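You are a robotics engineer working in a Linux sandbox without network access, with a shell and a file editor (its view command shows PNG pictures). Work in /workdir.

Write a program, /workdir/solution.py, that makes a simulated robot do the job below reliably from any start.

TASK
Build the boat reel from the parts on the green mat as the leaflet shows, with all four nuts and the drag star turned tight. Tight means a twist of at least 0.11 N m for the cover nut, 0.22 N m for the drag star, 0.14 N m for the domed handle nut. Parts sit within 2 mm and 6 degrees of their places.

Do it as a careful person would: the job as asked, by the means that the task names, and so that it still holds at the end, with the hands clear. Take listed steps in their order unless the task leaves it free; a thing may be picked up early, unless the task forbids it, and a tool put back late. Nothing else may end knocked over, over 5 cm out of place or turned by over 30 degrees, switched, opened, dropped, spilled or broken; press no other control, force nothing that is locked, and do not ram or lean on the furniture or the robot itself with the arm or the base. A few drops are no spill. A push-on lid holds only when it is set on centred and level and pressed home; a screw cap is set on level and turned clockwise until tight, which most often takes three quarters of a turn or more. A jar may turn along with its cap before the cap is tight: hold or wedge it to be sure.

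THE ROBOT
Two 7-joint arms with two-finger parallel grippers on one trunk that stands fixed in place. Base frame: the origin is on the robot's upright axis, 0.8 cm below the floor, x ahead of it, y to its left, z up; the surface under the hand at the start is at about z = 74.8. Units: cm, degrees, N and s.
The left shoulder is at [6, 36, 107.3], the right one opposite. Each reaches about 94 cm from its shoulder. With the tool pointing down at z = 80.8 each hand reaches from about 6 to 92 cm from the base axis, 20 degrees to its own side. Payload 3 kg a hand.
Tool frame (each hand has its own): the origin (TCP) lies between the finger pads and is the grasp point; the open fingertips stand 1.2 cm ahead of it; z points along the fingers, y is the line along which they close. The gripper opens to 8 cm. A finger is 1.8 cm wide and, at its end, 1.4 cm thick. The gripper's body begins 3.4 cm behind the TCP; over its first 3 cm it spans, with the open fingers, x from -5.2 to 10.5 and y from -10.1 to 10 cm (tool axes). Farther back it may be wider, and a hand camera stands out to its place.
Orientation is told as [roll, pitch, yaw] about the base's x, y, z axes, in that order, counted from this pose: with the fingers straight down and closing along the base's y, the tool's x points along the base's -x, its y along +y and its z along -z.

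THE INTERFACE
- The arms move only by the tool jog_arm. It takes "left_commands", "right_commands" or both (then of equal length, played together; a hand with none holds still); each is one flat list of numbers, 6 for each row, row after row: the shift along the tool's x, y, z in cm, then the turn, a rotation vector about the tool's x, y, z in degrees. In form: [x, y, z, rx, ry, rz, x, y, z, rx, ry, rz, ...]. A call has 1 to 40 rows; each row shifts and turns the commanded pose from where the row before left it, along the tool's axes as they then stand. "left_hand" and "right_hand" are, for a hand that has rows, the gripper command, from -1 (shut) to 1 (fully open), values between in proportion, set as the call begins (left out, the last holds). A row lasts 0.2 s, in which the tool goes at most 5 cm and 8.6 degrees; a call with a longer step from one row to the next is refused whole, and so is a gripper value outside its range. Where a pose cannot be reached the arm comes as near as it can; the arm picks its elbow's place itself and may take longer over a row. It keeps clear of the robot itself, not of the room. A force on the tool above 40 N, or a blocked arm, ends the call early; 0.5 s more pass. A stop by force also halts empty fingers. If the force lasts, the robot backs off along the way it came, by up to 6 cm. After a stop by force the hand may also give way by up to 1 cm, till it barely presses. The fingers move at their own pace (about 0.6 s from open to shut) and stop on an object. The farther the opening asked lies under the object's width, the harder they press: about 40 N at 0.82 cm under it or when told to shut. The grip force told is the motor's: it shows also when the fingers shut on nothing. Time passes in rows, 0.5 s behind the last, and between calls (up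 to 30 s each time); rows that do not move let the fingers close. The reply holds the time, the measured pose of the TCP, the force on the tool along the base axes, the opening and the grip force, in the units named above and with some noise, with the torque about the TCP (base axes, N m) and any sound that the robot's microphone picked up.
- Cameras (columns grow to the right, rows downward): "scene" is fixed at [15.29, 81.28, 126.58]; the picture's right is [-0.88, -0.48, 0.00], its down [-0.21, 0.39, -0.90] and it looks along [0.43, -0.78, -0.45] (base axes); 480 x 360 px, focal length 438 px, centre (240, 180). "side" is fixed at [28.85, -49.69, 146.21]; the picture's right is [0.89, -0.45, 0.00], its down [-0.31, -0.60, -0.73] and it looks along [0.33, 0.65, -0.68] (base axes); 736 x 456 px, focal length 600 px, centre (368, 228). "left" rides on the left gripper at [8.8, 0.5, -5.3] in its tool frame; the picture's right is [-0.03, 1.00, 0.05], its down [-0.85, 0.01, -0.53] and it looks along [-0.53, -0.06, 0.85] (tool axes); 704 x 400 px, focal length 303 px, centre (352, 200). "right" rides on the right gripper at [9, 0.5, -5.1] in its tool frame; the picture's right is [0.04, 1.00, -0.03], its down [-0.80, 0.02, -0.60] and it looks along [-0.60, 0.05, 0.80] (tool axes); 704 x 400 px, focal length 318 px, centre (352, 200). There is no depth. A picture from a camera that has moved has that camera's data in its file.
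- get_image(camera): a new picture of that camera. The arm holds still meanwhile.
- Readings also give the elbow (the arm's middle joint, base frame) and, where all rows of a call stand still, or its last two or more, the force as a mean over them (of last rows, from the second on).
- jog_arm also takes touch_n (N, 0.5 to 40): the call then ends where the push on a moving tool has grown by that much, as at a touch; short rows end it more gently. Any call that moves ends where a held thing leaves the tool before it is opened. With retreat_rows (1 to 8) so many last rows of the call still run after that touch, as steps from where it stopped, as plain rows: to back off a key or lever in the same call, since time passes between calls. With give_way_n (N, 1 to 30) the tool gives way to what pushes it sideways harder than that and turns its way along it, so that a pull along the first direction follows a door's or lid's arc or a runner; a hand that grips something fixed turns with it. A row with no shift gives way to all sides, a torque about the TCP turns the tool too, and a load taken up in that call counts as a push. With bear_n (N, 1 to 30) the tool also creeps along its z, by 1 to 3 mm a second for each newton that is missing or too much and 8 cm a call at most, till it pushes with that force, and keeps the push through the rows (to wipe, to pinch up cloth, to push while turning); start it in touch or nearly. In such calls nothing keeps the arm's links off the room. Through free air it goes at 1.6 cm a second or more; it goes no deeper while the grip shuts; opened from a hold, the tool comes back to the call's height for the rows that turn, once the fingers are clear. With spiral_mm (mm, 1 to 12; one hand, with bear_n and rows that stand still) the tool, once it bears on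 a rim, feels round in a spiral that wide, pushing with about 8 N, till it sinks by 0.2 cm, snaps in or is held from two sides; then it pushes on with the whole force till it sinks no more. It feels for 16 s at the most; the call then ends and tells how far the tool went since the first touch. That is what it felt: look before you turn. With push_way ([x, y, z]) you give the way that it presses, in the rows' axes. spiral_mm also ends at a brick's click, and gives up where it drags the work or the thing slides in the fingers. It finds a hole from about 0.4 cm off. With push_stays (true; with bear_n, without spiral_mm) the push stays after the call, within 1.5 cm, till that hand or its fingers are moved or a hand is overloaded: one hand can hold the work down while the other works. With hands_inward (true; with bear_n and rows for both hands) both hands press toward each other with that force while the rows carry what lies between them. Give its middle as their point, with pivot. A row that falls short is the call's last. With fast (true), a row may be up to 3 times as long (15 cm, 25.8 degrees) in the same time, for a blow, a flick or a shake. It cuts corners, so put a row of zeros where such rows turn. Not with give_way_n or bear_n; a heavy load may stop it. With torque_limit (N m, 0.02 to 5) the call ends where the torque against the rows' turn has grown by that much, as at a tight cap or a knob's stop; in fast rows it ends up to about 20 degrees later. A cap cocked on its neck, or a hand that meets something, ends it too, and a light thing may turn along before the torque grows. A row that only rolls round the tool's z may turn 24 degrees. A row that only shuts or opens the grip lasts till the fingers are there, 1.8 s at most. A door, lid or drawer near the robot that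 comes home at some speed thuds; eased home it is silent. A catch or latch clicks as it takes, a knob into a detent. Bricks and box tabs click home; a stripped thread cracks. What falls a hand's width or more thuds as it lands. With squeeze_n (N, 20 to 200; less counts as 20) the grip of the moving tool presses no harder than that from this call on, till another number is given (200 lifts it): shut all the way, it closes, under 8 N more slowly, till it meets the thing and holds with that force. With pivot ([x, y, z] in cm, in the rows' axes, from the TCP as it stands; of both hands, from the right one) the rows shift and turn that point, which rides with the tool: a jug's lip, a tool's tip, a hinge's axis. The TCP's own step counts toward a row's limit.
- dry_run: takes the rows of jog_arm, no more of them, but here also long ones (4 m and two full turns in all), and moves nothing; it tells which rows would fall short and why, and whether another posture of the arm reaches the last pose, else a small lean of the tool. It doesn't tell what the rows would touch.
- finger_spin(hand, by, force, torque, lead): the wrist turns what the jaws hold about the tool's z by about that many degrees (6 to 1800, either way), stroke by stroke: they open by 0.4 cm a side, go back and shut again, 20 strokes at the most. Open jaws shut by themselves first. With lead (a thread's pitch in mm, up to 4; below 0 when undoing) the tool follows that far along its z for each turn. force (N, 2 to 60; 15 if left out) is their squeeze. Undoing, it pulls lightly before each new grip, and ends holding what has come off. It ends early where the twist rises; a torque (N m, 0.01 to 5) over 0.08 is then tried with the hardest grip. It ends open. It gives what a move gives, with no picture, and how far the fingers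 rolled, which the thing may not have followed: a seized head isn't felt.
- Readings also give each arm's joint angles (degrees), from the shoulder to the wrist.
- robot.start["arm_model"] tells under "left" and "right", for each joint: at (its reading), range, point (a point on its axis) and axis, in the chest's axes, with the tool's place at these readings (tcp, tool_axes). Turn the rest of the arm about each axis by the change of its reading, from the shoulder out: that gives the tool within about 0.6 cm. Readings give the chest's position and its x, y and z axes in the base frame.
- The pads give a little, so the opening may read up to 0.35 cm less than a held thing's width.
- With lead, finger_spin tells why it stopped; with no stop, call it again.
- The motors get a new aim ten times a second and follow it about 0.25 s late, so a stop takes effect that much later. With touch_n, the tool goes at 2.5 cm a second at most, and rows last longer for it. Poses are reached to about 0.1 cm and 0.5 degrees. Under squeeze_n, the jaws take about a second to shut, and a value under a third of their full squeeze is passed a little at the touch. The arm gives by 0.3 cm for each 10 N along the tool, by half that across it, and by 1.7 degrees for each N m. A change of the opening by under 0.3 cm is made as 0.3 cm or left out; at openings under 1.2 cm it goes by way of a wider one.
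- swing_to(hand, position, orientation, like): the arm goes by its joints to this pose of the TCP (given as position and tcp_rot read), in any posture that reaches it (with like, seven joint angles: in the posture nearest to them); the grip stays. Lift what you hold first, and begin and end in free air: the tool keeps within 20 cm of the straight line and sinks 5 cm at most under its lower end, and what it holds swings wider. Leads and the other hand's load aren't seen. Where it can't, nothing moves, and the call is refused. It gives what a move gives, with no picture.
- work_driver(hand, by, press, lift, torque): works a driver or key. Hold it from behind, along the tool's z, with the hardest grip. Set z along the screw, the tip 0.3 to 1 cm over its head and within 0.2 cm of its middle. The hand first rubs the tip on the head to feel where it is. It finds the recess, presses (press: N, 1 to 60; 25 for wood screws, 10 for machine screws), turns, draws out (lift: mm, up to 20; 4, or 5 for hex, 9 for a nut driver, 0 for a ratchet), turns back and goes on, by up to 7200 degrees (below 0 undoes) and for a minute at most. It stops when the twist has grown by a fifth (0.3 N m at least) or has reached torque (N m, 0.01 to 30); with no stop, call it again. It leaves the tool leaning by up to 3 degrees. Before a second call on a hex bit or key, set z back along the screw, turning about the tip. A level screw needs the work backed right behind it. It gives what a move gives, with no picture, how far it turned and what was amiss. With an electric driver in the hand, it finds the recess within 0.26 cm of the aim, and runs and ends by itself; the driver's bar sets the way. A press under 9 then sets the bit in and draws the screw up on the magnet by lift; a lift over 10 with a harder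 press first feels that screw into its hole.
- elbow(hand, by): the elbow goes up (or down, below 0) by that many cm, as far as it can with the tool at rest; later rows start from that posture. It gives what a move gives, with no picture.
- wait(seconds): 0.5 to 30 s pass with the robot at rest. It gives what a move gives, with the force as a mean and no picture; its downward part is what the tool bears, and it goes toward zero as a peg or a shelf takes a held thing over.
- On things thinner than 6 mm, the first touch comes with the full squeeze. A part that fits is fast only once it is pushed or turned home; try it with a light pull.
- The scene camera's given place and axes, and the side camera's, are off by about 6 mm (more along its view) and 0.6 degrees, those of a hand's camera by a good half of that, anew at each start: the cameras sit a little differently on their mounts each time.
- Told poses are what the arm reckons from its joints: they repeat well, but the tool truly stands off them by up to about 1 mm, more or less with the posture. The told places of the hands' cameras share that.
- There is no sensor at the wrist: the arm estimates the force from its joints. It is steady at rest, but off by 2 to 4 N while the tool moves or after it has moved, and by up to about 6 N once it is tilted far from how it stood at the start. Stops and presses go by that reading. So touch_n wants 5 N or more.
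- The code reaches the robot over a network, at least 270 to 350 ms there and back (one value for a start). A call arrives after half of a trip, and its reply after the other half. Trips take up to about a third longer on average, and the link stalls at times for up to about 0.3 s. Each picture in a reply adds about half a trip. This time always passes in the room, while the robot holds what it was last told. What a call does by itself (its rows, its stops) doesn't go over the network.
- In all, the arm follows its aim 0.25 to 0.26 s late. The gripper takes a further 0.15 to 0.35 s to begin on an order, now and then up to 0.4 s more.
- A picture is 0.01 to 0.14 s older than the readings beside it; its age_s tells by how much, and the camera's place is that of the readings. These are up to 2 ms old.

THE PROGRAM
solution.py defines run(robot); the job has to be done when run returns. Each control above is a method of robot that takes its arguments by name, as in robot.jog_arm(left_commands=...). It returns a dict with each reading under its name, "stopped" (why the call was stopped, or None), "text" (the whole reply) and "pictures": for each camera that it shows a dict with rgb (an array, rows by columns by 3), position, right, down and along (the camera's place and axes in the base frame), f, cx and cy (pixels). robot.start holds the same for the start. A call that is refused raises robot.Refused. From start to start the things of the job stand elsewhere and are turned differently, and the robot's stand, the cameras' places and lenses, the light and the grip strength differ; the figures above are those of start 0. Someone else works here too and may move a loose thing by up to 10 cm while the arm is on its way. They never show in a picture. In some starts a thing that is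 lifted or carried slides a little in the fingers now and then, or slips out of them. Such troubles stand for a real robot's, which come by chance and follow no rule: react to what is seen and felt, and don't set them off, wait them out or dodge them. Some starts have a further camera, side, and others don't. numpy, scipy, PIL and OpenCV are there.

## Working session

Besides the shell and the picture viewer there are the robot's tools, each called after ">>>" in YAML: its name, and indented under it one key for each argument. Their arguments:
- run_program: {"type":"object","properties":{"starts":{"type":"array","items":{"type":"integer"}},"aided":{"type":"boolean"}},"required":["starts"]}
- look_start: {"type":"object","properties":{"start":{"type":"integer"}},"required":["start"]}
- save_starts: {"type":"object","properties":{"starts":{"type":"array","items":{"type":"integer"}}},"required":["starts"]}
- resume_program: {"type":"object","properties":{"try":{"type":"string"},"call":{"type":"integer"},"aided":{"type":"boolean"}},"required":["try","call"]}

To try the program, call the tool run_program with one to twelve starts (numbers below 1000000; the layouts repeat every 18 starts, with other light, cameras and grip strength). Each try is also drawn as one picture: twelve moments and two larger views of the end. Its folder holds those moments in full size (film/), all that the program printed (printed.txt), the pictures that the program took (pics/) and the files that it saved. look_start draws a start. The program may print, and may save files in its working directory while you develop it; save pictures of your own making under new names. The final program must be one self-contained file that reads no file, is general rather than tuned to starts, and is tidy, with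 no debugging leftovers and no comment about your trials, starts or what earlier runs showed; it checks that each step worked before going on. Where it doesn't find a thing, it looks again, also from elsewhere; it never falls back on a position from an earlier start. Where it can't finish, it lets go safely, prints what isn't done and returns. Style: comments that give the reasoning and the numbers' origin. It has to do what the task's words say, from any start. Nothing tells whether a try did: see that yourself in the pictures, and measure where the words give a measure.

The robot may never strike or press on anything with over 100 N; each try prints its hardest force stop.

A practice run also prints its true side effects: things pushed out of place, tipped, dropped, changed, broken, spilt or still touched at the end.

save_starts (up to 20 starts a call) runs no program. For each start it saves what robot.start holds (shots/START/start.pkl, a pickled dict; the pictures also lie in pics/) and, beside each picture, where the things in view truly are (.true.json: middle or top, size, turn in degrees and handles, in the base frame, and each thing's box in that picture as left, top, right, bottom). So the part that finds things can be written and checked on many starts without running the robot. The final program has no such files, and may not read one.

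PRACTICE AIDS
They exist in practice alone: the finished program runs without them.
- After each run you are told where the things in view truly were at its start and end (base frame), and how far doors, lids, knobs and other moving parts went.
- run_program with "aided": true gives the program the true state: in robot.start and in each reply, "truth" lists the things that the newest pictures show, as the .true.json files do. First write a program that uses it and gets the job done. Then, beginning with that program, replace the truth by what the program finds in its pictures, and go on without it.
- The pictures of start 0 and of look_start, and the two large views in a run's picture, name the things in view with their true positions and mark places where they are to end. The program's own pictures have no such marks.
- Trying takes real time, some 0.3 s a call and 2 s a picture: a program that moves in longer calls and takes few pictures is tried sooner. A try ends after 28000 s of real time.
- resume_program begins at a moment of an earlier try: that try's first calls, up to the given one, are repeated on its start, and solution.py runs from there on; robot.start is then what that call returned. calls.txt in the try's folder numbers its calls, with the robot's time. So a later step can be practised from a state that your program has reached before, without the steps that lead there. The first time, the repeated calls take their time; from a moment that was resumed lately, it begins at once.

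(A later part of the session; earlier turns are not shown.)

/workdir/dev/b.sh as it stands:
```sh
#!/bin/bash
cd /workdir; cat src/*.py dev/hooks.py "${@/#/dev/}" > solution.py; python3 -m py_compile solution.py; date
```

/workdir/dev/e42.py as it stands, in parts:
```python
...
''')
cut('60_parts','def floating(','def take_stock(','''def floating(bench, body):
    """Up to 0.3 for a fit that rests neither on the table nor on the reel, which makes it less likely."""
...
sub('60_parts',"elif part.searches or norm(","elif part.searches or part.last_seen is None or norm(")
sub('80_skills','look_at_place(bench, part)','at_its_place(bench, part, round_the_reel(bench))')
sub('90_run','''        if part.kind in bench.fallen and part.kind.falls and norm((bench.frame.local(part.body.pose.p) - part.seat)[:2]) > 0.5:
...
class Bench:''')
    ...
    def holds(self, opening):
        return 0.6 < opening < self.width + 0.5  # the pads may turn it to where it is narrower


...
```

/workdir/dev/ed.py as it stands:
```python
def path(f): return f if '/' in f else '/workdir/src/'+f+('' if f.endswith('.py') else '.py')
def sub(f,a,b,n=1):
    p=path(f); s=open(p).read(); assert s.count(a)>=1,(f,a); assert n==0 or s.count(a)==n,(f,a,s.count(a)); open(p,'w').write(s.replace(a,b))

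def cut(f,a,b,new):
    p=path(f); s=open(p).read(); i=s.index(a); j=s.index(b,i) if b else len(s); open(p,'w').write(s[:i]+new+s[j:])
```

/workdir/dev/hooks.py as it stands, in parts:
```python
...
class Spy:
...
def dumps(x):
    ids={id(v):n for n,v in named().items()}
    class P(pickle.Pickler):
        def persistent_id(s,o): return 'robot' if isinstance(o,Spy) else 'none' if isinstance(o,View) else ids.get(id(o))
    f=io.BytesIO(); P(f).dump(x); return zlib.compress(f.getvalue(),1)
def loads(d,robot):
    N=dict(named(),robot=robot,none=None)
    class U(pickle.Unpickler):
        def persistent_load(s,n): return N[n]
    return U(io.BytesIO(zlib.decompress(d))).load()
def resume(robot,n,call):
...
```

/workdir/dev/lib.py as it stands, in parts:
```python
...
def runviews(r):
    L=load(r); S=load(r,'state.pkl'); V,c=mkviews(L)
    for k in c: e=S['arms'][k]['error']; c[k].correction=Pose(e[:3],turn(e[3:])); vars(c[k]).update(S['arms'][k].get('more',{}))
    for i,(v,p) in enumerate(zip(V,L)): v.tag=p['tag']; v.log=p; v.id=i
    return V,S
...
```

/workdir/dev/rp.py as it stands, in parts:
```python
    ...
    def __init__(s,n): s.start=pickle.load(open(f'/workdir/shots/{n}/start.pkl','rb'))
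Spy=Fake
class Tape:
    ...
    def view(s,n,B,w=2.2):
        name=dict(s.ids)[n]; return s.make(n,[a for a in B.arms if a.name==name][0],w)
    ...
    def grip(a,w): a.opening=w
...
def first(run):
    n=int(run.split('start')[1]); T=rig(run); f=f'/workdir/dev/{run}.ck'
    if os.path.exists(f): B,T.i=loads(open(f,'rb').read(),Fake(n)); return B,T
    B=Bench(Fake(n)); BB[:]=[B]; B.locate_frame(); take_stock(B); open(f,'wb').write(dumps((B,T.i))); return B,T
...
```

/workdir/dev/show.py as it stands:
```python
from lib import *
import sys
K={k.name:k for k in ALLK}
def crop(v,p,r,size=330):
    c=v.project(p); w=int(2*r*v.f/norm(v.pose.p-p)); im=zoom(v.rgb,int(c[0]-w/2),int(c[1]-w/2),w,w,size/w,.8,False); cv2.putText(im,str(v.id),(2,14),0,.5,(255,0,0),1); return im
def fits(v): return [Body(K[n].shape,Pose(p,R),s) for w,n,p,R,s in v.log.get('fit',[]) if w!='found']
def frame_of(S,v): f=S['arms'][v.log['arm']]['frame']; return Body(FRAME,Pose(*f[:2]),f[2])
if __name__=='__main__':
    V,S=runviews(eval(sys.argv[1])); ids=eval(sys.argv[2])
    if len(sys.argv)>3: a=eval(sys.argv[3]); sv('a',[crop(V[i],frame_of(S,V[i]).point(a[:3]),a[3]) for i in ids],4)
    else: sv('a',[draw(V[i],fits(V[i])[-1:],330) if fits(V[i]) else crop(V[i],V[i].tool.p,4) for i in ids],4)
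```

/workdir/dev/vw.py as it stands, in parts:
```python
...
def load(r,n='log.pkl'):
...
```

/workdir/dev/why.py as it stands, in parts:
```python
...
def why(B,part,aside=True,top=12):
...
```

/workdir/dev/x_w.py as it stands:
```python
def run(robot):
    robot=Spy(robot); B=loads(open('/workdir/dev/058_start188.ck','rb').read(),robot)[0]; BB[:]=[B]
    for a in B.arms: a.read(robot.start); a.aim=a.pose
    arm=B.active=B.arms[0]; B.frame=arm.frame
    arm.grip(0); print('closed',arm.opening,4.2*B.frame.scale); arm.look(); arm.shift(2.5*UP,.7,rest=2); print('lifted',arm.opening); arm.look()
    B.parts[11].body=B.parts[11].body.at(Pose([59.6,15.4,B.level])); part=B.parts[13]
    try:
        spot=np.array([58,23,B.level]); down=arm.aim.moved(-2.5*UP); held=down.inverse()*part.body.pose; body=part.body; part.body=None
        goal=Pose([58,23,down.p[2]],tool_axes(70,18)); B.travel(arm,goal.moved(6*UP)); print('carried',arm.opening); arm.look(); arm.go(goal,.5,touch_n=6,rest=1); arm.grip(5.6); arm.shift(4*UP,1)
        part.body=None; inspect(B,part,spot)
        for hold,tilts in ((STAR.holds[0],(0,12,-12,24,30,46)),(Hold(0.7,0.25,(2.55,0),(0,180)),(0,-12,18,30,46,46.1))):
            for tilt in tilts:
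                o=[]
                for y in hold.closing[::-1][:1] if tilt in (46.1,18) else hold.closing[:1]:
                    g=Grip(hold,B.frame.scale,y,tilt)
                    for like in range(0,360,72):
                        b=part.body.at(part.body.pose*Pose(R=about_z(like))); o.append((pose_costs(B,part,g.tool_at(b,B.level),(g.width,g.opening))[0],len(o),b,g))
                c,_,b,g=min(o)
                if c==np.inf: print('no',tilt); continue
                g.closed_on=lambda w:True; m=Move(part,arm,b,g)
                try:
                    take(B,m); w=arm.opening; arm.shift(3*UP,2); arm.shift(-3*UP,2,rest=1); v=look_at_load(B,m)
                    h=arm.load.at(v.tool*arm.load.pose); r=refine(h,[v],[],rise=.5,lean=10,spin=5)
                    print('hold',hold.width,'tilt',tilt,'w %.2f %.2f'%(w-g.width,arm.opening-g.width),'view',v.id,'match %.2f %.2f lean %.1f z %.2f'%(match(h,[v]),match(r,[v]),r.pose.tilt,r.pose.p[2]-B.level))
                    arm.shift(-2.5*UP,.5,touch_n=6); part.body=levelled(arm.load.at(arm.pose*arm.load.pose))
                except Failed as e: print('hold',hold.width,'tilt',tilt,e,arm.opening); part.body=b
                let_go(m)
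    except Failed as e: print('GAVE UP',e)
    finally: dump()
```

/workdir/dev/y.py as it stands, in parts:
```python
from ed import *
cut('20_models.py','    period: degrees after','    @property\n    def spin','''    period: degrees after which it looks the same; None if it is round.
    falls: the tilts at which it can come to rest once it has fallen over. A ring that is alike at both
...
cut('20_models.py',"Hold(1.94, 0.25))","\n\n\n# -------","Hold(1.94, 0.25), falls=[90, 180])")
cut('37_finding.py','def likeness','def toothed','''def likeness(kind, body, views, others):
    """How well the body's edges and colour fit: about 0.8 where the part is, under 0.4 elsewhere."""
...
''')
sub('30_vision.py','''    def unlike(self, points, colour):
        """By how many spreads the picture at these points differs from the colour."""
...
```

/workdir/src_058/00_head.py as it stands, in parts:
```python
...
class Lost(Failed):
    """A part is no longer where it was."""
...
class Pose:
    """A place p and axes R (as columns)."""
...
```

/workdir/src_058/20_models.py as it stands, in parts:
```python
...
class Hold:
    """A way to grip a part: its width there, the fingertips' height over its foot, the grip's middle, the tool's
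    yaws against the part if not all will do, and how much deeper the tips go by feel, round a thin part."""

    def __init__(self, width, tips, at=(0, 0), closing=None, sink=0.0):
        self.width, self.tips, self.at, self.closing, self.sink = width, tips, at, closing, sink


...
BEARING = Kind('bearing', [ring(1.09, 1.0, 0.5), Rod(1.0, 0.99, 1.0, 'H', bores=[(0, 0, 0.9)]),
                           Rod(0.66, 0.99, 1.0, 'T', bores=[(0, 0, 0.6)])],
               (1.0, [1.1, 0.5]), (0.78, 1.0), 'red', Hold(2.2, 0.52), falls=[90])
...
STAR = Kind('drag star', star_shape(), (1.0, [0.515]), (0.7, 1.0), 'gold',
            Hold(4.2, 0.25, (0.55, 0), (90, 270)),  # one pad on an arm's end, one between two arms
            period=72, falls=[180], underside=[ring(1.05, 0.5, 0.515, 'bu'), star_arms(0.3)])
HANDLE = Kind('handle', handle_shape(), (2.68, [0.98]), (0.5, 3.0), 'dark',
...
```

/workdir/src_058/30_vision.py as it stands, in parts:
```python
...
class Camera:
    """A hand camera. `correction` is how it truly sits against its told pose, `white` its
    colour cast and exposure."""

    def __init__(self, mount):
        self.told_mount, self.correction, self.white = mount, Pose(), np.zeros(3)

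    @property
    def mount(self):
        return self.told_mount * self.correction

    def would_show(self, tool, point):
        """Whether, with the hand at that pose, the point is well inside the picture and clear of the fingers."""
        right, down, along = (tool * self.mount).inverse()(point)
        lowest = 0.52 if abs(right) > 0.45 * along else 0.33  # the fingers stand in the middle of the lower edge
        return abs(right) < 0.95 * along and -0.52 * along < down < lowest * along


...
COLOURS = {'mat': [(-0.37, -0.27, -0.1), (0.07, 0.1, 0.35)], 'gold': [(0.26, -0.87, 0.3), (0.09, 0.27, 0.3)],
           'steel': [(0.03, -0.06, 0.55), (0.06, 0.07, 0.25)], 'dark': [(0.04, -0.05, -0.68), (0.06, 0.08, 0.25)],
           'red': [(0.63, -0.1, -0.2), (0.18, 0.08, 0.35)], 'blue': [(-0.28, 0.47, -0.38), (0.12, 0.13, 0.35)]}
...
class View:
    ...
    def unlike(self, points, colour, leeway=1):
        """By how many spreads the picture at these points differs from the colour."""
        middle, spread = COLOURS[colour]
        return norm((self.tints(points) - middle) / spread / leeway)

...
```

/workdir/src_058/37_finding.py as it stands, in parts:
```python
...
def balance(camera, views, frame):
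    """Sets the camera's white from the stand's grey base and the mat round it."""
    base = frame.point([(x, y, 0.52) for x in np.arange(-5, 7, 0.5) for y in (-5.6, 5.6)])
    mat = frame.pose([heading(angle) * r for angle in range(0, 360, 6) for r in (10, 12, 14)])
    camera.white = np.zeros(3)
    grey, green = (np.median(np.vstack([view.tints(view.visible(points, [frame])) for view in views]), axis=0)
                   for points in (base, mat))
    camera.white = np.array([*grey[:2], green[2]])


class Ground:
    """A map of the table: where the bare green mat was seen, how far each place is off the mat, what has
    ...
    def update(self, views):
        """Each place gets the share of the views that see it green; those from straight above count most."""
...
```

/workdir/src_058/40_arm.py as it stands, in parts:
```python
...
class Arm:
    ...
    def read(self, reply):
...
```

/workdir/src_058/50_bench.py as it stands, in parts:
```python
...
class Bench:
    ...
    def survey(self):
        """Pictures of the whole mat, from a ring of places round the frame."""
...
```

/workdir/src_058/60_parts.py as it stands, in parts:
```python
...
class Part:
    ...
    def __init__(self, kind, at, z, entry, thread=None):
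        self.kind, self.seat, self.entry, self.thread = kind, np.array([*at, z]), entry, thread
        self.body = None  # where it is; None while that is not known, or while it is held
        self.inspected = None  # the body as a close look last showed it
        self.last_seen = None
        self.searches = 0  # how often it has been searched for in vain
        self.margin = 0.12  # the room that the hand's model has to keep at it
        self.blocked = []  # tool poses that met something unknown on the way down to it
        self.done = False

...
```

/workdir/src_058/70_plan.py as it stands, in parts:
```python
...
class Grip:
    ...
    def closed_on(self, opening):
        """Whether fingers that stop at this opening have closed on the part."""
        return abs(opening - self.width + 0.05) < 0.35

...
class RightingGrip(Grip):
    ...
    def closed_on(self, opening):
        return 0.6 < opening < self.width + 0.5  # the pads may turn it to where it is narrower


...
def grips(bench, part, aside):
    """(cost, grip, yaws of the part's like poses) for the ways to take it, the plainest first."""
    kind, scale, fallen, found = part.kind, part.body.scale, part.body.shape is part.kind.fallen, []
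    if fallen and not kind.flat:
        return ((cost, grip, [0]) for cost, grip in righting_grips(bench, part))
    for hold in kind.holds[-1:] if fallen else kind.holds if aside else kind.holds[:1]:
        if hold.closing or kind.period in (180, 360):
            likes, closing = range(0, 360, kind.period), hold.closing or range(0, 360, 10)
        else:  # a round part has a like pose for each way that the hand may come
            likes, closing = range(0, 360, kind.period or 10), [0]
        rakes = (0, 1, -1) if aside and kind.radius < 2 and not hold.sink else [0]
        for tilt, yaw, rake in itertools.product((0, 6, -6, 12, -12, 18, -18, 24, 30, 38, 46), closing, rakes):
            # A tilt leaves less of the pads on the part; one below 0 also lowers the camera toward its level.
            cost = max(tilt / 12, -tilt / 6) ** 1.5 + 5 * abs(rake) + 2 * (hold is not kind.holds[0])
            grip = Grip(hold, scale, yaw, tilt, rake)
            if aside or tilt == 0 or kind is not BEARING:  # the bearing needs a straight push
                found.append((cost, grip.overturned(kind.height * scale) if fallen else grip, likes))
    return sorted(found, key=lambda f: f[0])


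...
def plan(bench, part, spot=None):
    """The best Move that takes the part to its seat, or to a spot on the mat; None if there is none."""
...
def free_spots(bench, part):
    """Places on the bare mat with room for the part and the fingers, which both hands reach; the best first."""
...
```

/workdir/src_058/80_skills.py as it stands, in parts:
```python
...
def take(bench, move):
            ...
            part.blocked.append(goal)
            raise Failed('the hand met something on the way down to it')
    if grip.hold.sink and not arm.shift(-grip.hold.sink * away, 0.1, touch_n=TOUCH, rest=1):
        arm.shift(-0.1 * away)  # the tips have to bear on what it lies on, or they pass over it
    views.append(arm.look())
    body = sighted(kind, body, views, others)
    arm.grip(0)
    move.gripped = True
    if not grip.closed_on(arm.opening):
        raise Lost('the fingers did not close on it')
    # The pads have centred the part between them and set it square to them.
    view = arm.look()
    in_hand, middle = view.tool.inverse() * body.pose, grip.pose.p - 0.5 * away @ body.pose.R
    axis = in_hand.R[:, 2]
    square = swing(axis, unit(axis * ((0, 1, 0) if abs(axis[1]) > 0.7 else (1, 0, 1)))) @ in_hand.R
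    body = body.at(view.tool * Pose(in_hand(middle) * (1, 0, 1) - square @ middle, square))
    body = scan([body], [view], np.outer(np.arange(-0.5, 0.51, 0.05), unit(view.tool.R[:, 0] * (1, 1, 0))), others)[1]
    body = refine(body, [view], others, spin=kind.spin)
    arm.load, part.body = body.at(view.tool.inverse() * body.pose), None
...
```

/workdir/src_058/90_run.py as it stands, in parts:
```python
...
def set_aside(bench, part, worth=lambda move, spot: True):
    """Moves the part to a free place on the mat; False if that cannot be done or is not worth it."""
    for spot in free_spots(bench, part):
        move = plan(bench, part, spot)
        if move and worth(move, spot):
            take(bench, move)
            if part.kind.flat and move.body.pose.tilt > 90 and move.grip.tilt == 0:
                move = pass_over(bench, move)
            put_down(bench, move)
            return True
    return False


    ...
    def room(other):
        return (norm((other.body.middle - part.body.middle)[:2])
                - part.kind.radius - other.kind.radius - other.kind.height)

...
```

```bash
cd /workdir/dev; sed -i "s/^Spy=Fake/sys.modules['ck'].Spy=Fake/" rp.py; grep -v ^found /tmp/189.txt | head -30; python3 - <<'E'
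from rp import *
for f in glob.glob('058_*.ck'):
    x=loads(open(f,'rb').read(),None); open(f,'wb').write(dumps(x)); print(f)
E
cat ../src/85_screwing.py
```

```text
next (70, 'left') frame [ 62.13 -12.4   73.22] -8.21056371714448 0.9377834807076219
obstacle [ 81.67 -11.48  73.22] -8 31 [ 78.26 -38.46  71.67] [104.32  11.82 101.5 ]
obstacle [ 64.26 -37.5   73.22] -5 0 [ 57.08 -41.17  73.22] [ 72.25 -24.21  75.37]
bearing (array([ 53.64, -19.42,  73.12]), 0, 0, np.float64(10.2))
spool (array([ 67.7 , -29.19,  73.31]), 0, 0, np.float64(0.9))
bridge (array([50.04, 17.61, 73.2 ]), -88, 0, np.float64(2.5))
ratchet wheel (array([ 68.18, -37.8 ,  74.95]), 8, 0, np.float64(4.4))
pinion (array([50.72, -8.59, 73.15]), 0, 0, np.float64(5.5))
drive gear (array([46.89,  8.7 , 73.14]), 0, 0, np.float64(2.6))
drag disc (array([ 60.9 , -37.24,  74.86]), 0, 0, np.float64(3.7))
pressure plate (array([57.08, -6.75, 73.62]), 0, 20, np.float64(10.8))
gear cover (array([73.7 ,  5.46, 73.08]), -14, 0, np.float64(2.7))
cover nut (array([ 45.69, -23.83,  73.15]), 0, 0, np.float64(3.8))
cover nut (array([ 40.89, -13.28,  73.16]), 0, 0, np.float64(7.6))
cover nut (array([ 42.06, -10.22,  73.16]), 0, 0, np.float64(6.8))
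spacer sleeve (array([ 72.13, -11.57,  73.12]), 0, 0, np.float64(11.8))
drag star (array([ 47.92, -37.71,  73.11]), -1, 0, np.float64(9.6))
handle (array([ 76.99, -15.24,  73.06]), 105, 0, inf)
handle nut (array([ 45.77, -18.97,  73.16]), 0, 0, np.float64(4.5))
058_start188.ck
058_start189.ck
058_start186.ck
058_start203.ck
# ---------------------------------------------------------------- screwing

class Screwing:
    """Turns a part down its thread in strokes of the wrist. Angles count clockwise from where a stroke begins."""

    def __init__(self, move, frame):
        self.move, self.part, self.arm = move, move.part, move.arm
        self.grasp = self.arm.load.pose.inverse()
        # A millimetre below the touch, the arm bears on the thread's start with about 3 N.
        self.foot = Pose((self.arm.pose * self.arm.load.pose).p - 0.1 * UP, frame.pose.R @ about_z(move.yaw))
        self.length = (self.part.thread.start - self.part.seat[2]) / self.part.thread.pitch * 360
        self.angle = self.turned = 0.0

    def arc(self, end, lead=0.0, step=22):
        """Tool poses from the present angle to another, sinking by lead for each turn."""
        # A row may turn 24 degrees if it only rolls the tool, else 8.6.
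        rolls = norm(self.grasp.p[:2]) + norm(self.grasp.R[:2, 2]) < 1e-6
        poses = [self.foot * Pose((self.angle - angle) / 360 * lead * UP, about_z(-angle)) * self.grasp
                 for angle in spaced(self.angle, end, step if rolls else min(step, 8))]
        # The fingers move in the first row.
        return [self.arm.aim, *self.arm.between(self.arm.aim, poses[0]), *poses[1:]]

    def stroke(self, end, step=22, **options):
        """Grips the part and turns it till the stroke ends or is stopped."""
        lead, before = self.part.thread.pitch * (self.turned < self.length), self.arm.pose.R
        self.arm.follow(self.arc(end, lead, step), opening=0, **options)
        self.note_turn(before, lead)

    def note_turn(self, before, lead=0.0):
        by = wrap(-azimuth((self.arm.pose.R @ before.T)[:, 0]) - 130) + 130
        self.angle, self.turned = self.angle + by, self.turned + by
        self.foot.p[2] -= lead * by / 360
        debug('  stroke', round(by), round(self.turned), 'w %.2f' % self.arm.opening)  #DBG

    def takes(self):
        """Turns the part one stroke and tries it with a light pull; if it comes away, turns back with it."""
        width = self.arm.opening
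        self.stroke(self.move.stroke)
        self.arm.check_load(width)
        low = self.arm.pose.p[2]
        if not self.arm.shift(0.6 * UP, 0.1, touch_n=TOUCH) and self.arm.pose.p[2] < low + 0.2:
            return True
        self.foot.p[2] += 0.6
        self.arm.follow(self.arc(0))
        return False

    def go_back(self):
        """Lets go and turns back as far as the part's shape allows."""
        grip, kind = self.move.grip, self.part.kind
        if self.arm.opening < 0.8:
            raise Lost('it is no longer between the fingers')
        # While it held the part, the hand was drawn onto the thread's axis along its closing line.
        across = self.arm.pose.R[:, 1]
        self.foot.p += 0.7 * across * (((self.arm.pose * self.grasp.inverse()).p - self.foot.p) @ across)
        self.arm.load, self.grasp = None, grip.pose
        back = (self.angle + 5) % kind.period - 5 if kind.period else 0.0
        self.arm.follow(self.arc(back), opening=2 * (kind.radius + norm(grip.hold.at)) + 0.7)
        self.angle = back

    def stalls(self, twist):
        """Whether three slow tries to turn on are all stopped by that twist; a single stop may be noise."""
        if self.angle > self.move.stroke - 30:
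            self.go_back()
        end = self.angle + 30
        for _ in range(3):
            self.stroke(end, 1.5, torque_limit=twist)
            if self.arm.opening < self.move.grip.width - 0.8:  # the star stood fast, and a pad went off its arm
                break
            if self.angle > end - 3:
                return False
        return True

    def resists(self, twist):
        """Whether a round nut takes that twist. A weak grip slips at little more, which finger_spin tells
        from noise better than a stop of the rows does; but it needs an upright hand with room to roll both ways."""
        if self.move.grip.tilt or self.move.stroke < 180:
            return self.stalls(twist)
        self.go_back()
        self.stroke(90)
        before = self.arm.pose.R
        stalled = self.arm.spin(40, twist)
        self.note_turn(before)
        return stalled

    def tighten(self):
        """Runs the part down till it stalls. A stop by torque swings the wrist back, which loosens
        the part a little, so a plain turn comes last."""
        end, twist = self.move.stroke, self.part.thread.torque
        while self.turned < self.length + 2000:
            self.go_back()
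            if self.part.kind is STAR:  # its twist grows by 0.02 N m a degree
                self.stroke(end, torque_limit=1.2 * twist)
                if self.angle < end - 3 and self.stalls(1.1 * twist):
                    self.stroke(self.angle + (9 if self.arm.opening > self.move.grip.width - 0.8 else 2), 1.5)
                    return
            else:  # on a round nut the pads slip at 0.2 to 0.4 N m, by the grip's strength: tight, and harmless
                self.stroke(end)
                if self.turned > self.length + 360 and self.resists(1.05 * twist):
                    self.go_back()
                    self.stroke(min(end, 110))
                    return
        raise Hopeless('it turns on without getting tight')


def screw_on(bench, move):
    """Starts the held part on its thread and turns it tight."""
    part = move.part
    for _ in range(4):
        frame = insert(bench, move)
        screwing = Screwing(move, frame)
        if screwing.takes():
            break
    else:
        raise Failed('its thread does not take')
    part.body = part.seated(bench.frame, move.yaw)
    screwing.tighten()
    part.body = part.seated(bench.frame, move.yaw - screwing.angle)
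    let_go(move)
    try:
        check_place(bench, move, frame)
    except Failed as error:
        raise Hopeless('it is fast on its thread short of its seat') from error
```

>>> resume_program:
  try: "058_start188"
  call: 123

```text
start 188: the program ran to its end; ended at 723 s after 191 calls; force stops 2, the hardest at 40 N; side effects: none; picture: runs/062_start188/film.png
truly, at the start (base frame, cm): red sealed bearing middle [48.4, 3.9, 74.0], turned -7.0 degrees; boat reel spool middle [81.7, -11.6, 77.3], turned -76.0 degrees; gear bridge middle [55.3, 33.9, 77.1], turned -67.0 degrees; pinion gear middle [58.8, -16.2, 74.2], turned 133.0 degrees; dark ratchet wheel middle [85.1, -20.1, 75.7], turned 86.0 degrees; brass drive gear middle [51.9, -13.6, 74.0], turned -133.0 degrees; carbon drag disc middle [77.6, -22.0, 75.6], turned -86.0 degrees; pressure plate middle [50.8, 15.4, 74.0], turned 155.0 degrees; gear cover middle [73.0, 25.6, 75.4], turned -129.0 degrees; white spacer sleeve middle [63.6, -8.3, 74.3], turned -74.0 degrees; twin grip handle middle [54.2, -3.6, 75.0], turned -54.0 degrees; cover nut middle [85.5, 2.4, 74.1], turned 131.0 degrees; cover nut middle [59.5, -22.9, 74.1], turned -3.0 degrees; cover nut middle [50.8, 18.0, 74.1], turned 108.0 degrees; drag star middle [84.3, 9.6, 74.0], turned -74.0 degrees; domed handle nut middle [55.7, 3.0, 74.2], turned 93.0 degrees
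truly, at the end (base frame, cm): red sealed bearing middle [48.4, 3.9, 74.0], turned -7.0 degrees; boat reel spool middle [81.7, -11.6, 77.3], turned -76.0 degrees; gear bridge middle [55.3, 33.9, 77.1], turned -67.0 degrees; pinion gear middle [58.8, -16.2, 74.2], turned 133.0 degrees; dark ratchet wheel middle [85.1, -20.1, 75.7], turned 86.0 degrees; brass drive gear middle [51.9, -13.6, 74.0], turned -133.0 degrees; carbon drag disc middle [77.6, -22.0, 75.6], turned -86.0 degrees; pressure plate middle [50.8, 15.4, 74.0], turned 155.0 degrees; gear cover middle [73.0, 25.6, 75.4], turned -129.0 degrees; white spacer sleeve middle [63.6, -8.3, 74.3], turned -74.0 degrees; twin grip handle middle [54.2, -3.6, 75.0], turned -54.0 degrees; cover nut middle [59.6, 15.4, 74.1], turned 23.0 degrees; cover nut middle [59.5, -22.9, 74.1], turned -3.0 degrees; cover nut middle [50.8, 18.0, 74.1], turned 108.0 degrees; drag star middle [61.6, 25.1, 74.0], turned 171.0 degrees; domed handle nut middle [55.7, 3.0, 74.2], turned 93.0 degrees
closed 3.63 4.133263192066613
lifted 3.63
carried 3.63
hold 4.2 tilt 0 w 0.20 0.20 view 10 match 0.66 0.67 lean 1.3 z 2.49
hold 4.2 tilt 12 w 0.20 0.20 view 15 match 0.67 0.67 lean 0.8 z 2.45
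hold 4.2 tilt -12 w 0.16 0.16 view 20 match 0.63 0.64 lean 0.5 z 2.54
hold 4.2 tilt 24 w -0.50 -0.50 view 25 match 0.08 0.10 lean 4.8 z 1.75
hold 4.2 tilt 30 w -0.17 -0.17 view 30 match 0.40 0.48 lean 2.8 z 0.79
hold 4.2 tilt 46 w -0.50 -0.50 view 35 match 0.36 0.38 lean 15.1 z 2.01
hold 0.7 tilt 0 w -0.14 -0.14 view 40 match 0.65 0.66 lean 0.9 z 2.46
hold 0.7 tilt -12 w -0.14 -0.14 view 45 match 0.64 0.65 lean 0.5 z 2.53
hold 0.7 tilt 18 w -0.14 -0.14 view 50 match 0.10 0.08 lean 0.7 z 2.40
hold 0.7 tilt 30 it slipped out of the fingers 0.0
hold 0.7 tilt 46 it slipped out of the fingers 0.0
hold 0.7 tilt 46.1 it is not where it was seen before 2.0
```

```bash
cd /workdir/dev; grep -n "gripped\|sighted\|held\|SLID\|force\|left the" ../runs/062_start188/dbg.txt | cut -c1-230 | sed -n 16,70p; python3 - <<'E'
from show import *
V,S=runviews((62,188)); print(len(V))
ids=[1,24,25,30,35,39,49,50,53,54,58,59]
sv('a',[crop(V[i],V[i].tool([0,0,1]),5,320) for i in ids if i<len(V)],4)
E
```

```text
67:  sighted 21 drag star 0.73 [58.76 22.95 73.56] t0 
69:  sighted 22 drag star 0.70 [58.75 22.95 73.52] t0 
71:  sighted 23 drag star 0.69 [58.74 22.94 73.51] t0 
73:  gripped 24 drag star 0.11 w -0.50 load [ 0.09 -0.01  0.6 ] 
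77:  held 25 drag star 0.08 
84:  sighted 26 drag star 0.73 [59.02 22.89 73.5 ] t0 
86:  sighted 27 drag star 0.72 [59.   22.93 73.58] t0 
88:  sighted 28 drag star 0.67 [59.01 22.91 73.5 ] t0 
89:  [90]  l {'left_hand': -1.0} [58.77, 22.35, 75.69] [0.6, 30.5, -42.5] F [2.0, -2.2, 5.7] T [-0.04, 0.16, 0.1] w 3.63 37.8 stopped in row 1 (left hand): the force on the tool passed its limit at 40 N (the readings are from afte
90:  gripped 29 drag star 0.24 w -0.50 load [0.04 0.01 0.46] 
94:  SLID 30 drag star 0.08 0.40 [-0.3  -0.    0.75] [-2.  -0.   3.4] old  new 
101:  sighted 31 drag star 0.71 [59.19 22.71 72.75] t0 
103:  sighted 32 drag star 0.75 [59.23 22.78 73.3 ] t0 
105:  sighted 33 drag star 0.71 [59.23 22.78 73.35] t0 
106:  [106]  l {'left_hand': -1.0} [58.82, 22.77, 75.59] [0.3, 46.2, -113.9] F [-0.2, -2.5, 5.8] T [-0.17, -0.17, 0.04] w 3.63 36.1 stopped in row 1 (left hand): the force on the tool passed its limit at 40 N (the readings are fro
107:  gripped 34 drag star 0.40 w -0.50 load [-0.26  0.09  0.51] 
111:  held 35 drag star 0.36 
118:  sighted 36 drag star 0.74 [59.45 22.64 73.37] t0 
120:  sighted 37 drag star 0.67 [59.41 22.71 73.49] t0 
122:  sighted 38 drag star 0.64 [59.42 22.7  73.48] t0 
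124:  gripped 39 drag star 0.68 w -0.14 load [0.03 0.04 0.04] 
128:  held 40 drag star 0.65 
135:  sighted 41 drag star 0.74 [59.4  22.72 73.5 ] t0 
137:  sighted 42 drag star 0.66 [59.41 22.75 73.55] t0 
139:  sighted 43 drag star 0.64 [59.4  22.75 73.54] t0 
141:  gripped 44 drag star 0.67 w -0.14 load [ 0.04 -0.08 -0.03] 
145:  held 45 drag star 0.64 
152:  sighted 46 drag star 0.75 [59.4  22.84 73.55] t0 
154:  sighted 47 drag star 0.67 [59.4  22.84 73.54] t0 
156:  sighted 48 drag star 0.54 [59.41 22.85 73.51] t0 
158:  gripped 49 drag star 0.14 w -0.14 load [ 0.42 -0.01  0.21] 
162:  held 50 drag star 0.10 
169:  sighted 51 drag star 0.75 [59.38 22.78 73.54] t0 
171:  sighted 52 drag star 0.74 [59.35 22.76 73.41] t0 
173:  sighted 53 drag star 0.76 [59.35 22.77 73.41] t0 
175:  gripped 54 drag star 0.07 w -0.69 load [ 0.36 -0.04  0.26] 
182:  sighted 55 drag star 0.74 [60.4  23.56 73.54] t0 
184:  sighted 56 drag star 0.76 [60.39 23.58 73.37] t0 
186:  sighted 57 drag star 0.76 [60.37 23.59 73.31] t0 
188:  gripped 58 drag star 0.00 w -0.69 load [-0.42 -0.01 -0.28] 
195:  sighted 59 drag star -0.28 [60.04 21.86 73.54] t0 
60
```

View /workdir/v/a.png

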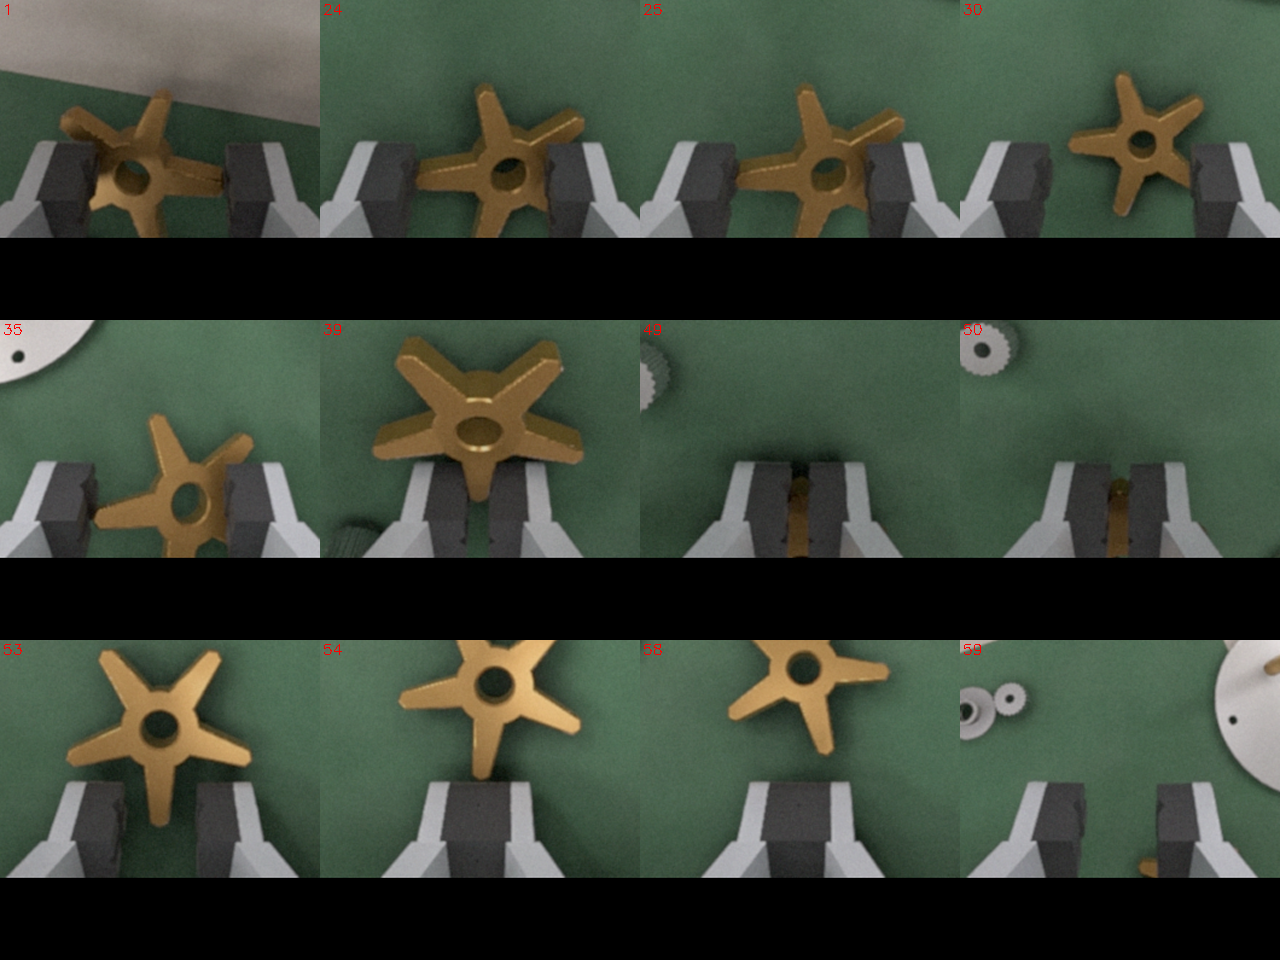

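```bash
cd /workdir/dev; python3 - <<'E'
from ed import *
sub('20_models','''    yaws against the part if not all will do, and how much deeper the tips go by feel, round a thin part."""

    def __init__(self, width, tips, at=(0, 0), closing=None, sink=0.0):
        self.width, self.tips, self.at, self.closing, self.sink = width, tips, at, closing, sink
''','''    yaws against the part if not all will do, how much deeper the tips go by feel, round a thin part, and how far
    the hand may be tilted."""

    def __init__(self, width, tips, at=(0, 0), closing=None, sink=0.0, tilt=90):
        self.width, self.tips, self.at, self.closing, self.sink, self.tilt = width, tips, at, closing, sink, tilt
''')
sub('20_models','''            Hold(4.2, 0.25, (0.55, 0), (90, 270)),  # one pad on an arm's end, one between two arms
''','''            # One pad on an arm's end, one between two arms, where a finger that leans much rides up on one of them.
            Hold(4.3, 0.25, (0.55, 0), (90, 270), tilt=12),
            Hold(5.15, 0.25, (0.7, 0), (0, 180)),  # across the ends of two arms
''')
sub('70_plan','''    for hold in kind.holds[-1:] if fallen else kind.holds if aside else kind.holds[:1]:
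''','''    by_the_rim = [hold for hold in kind.holds if hold.width > kind.radius]
    for hold in by_the_rim if fallen else kind.holds if aside else kind.holds[:1]:
''')
sub('70_plan','''            if aside or tilt == 0 or kind is not BEARING:  # the bearing needs a straight push
''','''            if abs(tilt) <= (hold.tilt if aside or kind is not BEARING else 0):  # the bearing needs a straight push
''')
sub('80_skills','''    if not grip.closed_on(arm.opening):
        raise Lost(''','''    if not grip.closed_on(arm.opening):
        part.blocked.append(goal)
        raise Lost(''')
sub('60_parts','''# tool poses that met something unknown on the way down to it''','''# tool poses that met something unknown on the way down to it, or got no hold of it''')
sub('30_vision','''    colour cast and exposure."""''','''    colour cast and exposure, `colours` how things look to it once these are allowed for."""''')
sub('30_vision','''        self.told_mount, self.correction, self.white = mount, Pose(), np.zeros(3)
''','''        self.told_mount, self.correction = mount, Pose()
        self.white, self.colours = np.zeros(3), dict(COLOURS)
''')
sub('30_vision','''middle, spread = COLOURS[colour]''','''middle, spread = self.camera.colours[colour]''')
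sub('37_finding','''    """Sets the camera's white from the stand's grey base and the mat round it."""''','''    """Sets the camera's white from the stand's grey base and the mat round it, and notes the mat's own hue."""''')
sub('37_finding','''    camera.white = np.array([*grey[:2], green[2]])
''','''    camera.white = np.array([*grey[:2], green[2]])
    usual, spread = np.array(COLOURS['mat'])
    camera.colours['mat'] = usual + np.clip(green - grey - usual, -0.2, 0.2) * (1, 1, 0), spread
''')
sub('90_run','''    for spot in free_spots(bench, part):
        move = plan(bench, part, spot)
''','''    if not free_spots(bench, part):  # the map may still show parts that have been taken since
        bench.ground.update(bench.survey())
    for spot in free_spots(bench, part):
        move = plan(bench, part, spot)
''')
s=open('hooks.py').read()
s=s.replace("    return U(io.BytesIO(zlib.decompress(d))).load()","    x=U(io.BytesIO(zlib.decompress(d))).load()\n    for a in x[0].arms: vars(a.camera).setdefault('colours',dict(COLOURS))\n    return x"); open('hooks.py','w').write(s)
sub('./x_w.py',"((STAR.holds[0],(0,12,-12,24,30,46)),(Hold(0.7,0.25,(2.55,0),(0,180)),(0,-12,18,30,46,46.1)))","((STAR.holds[1],(0,-18,-18.1,18,18.1,30,30.1,46,46.1)),(STAR.holds[0],(12.1,-12.1)))")
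sub('./x_w.py',"if tilt in (46.1,18)","if tilt%1")
E
grep -n "COLOURS" ../src/*.py | cut -c1-150; ./b.sh x_w.py; cat > t2.py <<'E'
from why import *
I=[]
for n in (203,188,189,186):
    B,T=first('058_start%d'%n); g=B.ground; old=g.green.copy(); r0=g.room.max(); W=[]
    for a in B.arms:
        V=[T.view(k,B,8) for k,s in T.ids[2:T.i] if s==a.name]; balance(a.camera,V[:5],a.frame); print(n,a.camera.colours['mat'][0]); W+=V
    g.update(W); print(r0,g.room.max(),len(free_spots(B,B.parts[14])))
    I+=[np.dstack([(x*255).astype('u1')]*3)[60:380,60:380] for x in (old,g.green)]
    if n==188: why(B,B.parts[13],top=6)
sv('a',I,4)
E
python3 t2.py
```

```text
../src/30_vision.py:26:        self.white, self.colours = np.zeros(3), dict(COLOURS)
../src/30_vision.py:40:COLOURS = {'mat': [(-0.37, -0.27, -0.1), (0.07, 0.1, 0.35)], 'gold': [(0.26, -0.87, 0.3), (0.09, 0.27, 0.3)],
../src/37_finding.py:11:    usual, spread = np.array(COLOURS['mat'])
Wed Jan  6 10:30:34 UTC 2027
203 [-0.52 -0.23 -0.1 ]
203 [-0.48 -0.21 -0.1 ]
6.363961 8.503675 1
188 [-0.31 -0.31 -0.1 ]
188 [-0.33 -0.32 -0.1 ]
9.013878 9.013878 3
0.44 left hold 1 tilt 18 yaw 178 gap 0.44 spare 1.24 wrist 1.52 down 1.30 own 2.32 bend 37
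0.09 left hold 0 tilt 12 yaw 160 gap 0.22 spare 0.56 wrist 0.09 down 1.39 own 2.32 bend 45
0.09 left hold 0 tilt -12 yaw -20 gap 0.22 spare 0.56 wrist 0.09 down 1.39 own 2.32 bend 45
-0.02 left hold 1 tilt -18 yaw -2 gap -0.02 spare 1.24 wrist 1.52 down 0.20 own 2.32 bend 37
-0.17 left hold 1 tilt 24 yaw 178 gap -0.17 spare 2.44 wrist 0.23 down 0.78 own 2.32 bend 27
-0.22 left hold 1 tilt 12 yaw 178 gap -0.00 spare -0.22 wrist 2.74 down 1.29 own 2.32 bend 51
189 [-0.29 -0.28 -0.1 ]
189 [-0.32 -0.3  -0.1 ]
10.277402 10.470196 4
186 [-0.3  -0.18 -0.1 ]
186 [-0.3  -0.15 -0.1 ]
8.25 8.34416 2
```

>>> resume_program:
  try: "058_start188"
  call: 123

```text
start 188: the program ran to its end; ended at 724 s after 192 calls; force stops 0; side effects: the hand isn't clear of boat star; picture: runs/063_start188/film.png
truly, at the start (base frame, cm): red sealed bearing middle [48.4, 3.9, 74.0], turned -7.0 degrees; boat reel spool middle [81.7, -11.6, 77.3], turned -76.0 degrees; gear bridge middle [55.3, 33.9, 77.1], turned -67.0 degrees; pinion gear middle [58.8, -16.2, 74.2], turned 133.0 degrees; dark ratchet wheel middle [85.1, -20.1, 75.7], turned 86.0 degrees; brass drive gear middle [51.9, -13.6, 74.0], turned -133.0 degrees; carbon drag disc middle [77.6, -22.0, 75.6], turned -86.0 degrees; pressure plate middle [50.8, 15.4, 74.0], turned 155.0 degrees; gear cover middle [73.0, 25.6, 75.4], turned -129.0 degrees; white spacer sleeve middle [63.6, -8.3, 74.3], turned -74.0 degrees; twin grip handle middle [54.2, -3.6, 75.0], turned -54.0 degrees; cover nut middle [85.5, 2.4, 74.1], turned 131.0 degrees; cover nut middle [59.5, -22.9, 74.1], turned -3.0 degrees; cover nut middle [50.8, 18.0, 74.1], turned 108.0 degrees; drag star middle [84.3, 9.6, 74.0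], turned -74.0 degrees; domed handle nut middle [55.7, 3.0, 74.2], turned 93.0 degrees
truly, at the end (base frame, cm): red sealed bearing middle [48.4, 3.9, 74.0], turned -7.0 degrees; boat reel spool middle [81.7, -11.6, 77.3], turned -76.0 degrees; gear bridge middle [55.3, 33.9, 77.1], turned -67.0 degrees; pinion gear middle [58.8, -16.2, 74.2], turned 133.0 degrees; dark ratchet wheel middle [85.1, -20.1, 75.7], turned 86.0 degrees; brass drive gear middle [51.9, -13.6, 74.0], turned -133.0 degrees; carbon drag disc middle [77.6, -22.0, 75.6], turned -86.0 degrees; pressure plate middle [50.8, 15.4, 74.0], turned 155.0 degrees; gear cover middle [73.0, 25.6, 75.4], turned -129.0 degrees; white spacer sleeve middle [63.6, -8.3, 74.3], turned -74.0 degrees; twin grip handle middle [54.2, -3.6, 75.0], turned -54.0 degrees; cover nut middle [59.6, 15.4, 74.1], turned 23.0 degrees; cover nut middle [59.5, -22.9, 74.1], turned -3.0 degrees; cover nut middle [50.8, 18.0, 74.1], turned 108.0 degrees; drag star middle [58.6, 23.1, 74.0], turned 157.0 degrees; domed handle nut middle [55.7, 3.0, 74.2], turned 93.0 degrees
closed 3.63 4.133263192066613
lifted 3.63
carried 3.63
hold 5.15 tilt 0 w -0.07 -0.07 view 10 match 0.67 0.67 lean 0.8 z 2.51
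hold 5.15 tilt -18 w -0.11 -0.11 view 15 match 0.64 0.64 lean 0.2 z 2.47
hold 5.15 tilt -18.1 w -0.15 -0.11 view 20 match 0.65 0.65 lean 0.5 z 2.54
hold 5.15 tilt 18 w -0.15 -0.15 view 25 match 0.66 0.66 lean 1.2 z 2.40
hold 5.15 tilt 18.1 w -0.11 -0.11 view 30 match 0.64 0.67 lean 0.1 z 2.51
hold 5.15 tilt 30 w -0.11 -0.11 view 35 match 0.68 0.68 lean 2.4 z 2.20
hold 5.15 tilt 30.1 w -0.11 -0.11 view 40 match 0.67 0.69 lean 2.0 z 2.69
hold 5.15 tilt 46 w -0.11 -0.11 view 45 match 0.74 0.73 lean 3.5 z 1.76
hold 5.15 tilt 46.1 w -0.11 -0.11 view 50 match 0.70 0.71 lean 1.1 z 2.06
hold 4.3 tilt 12.1 w 0.06 0.06 view 55 match 0.59 0.69 lean 0.8 z 2.49
hold 4.3 tilt -12.1 w 0.06 0.06 view 60 match 0.67 0.69 lean 1.2 z 2.38
```

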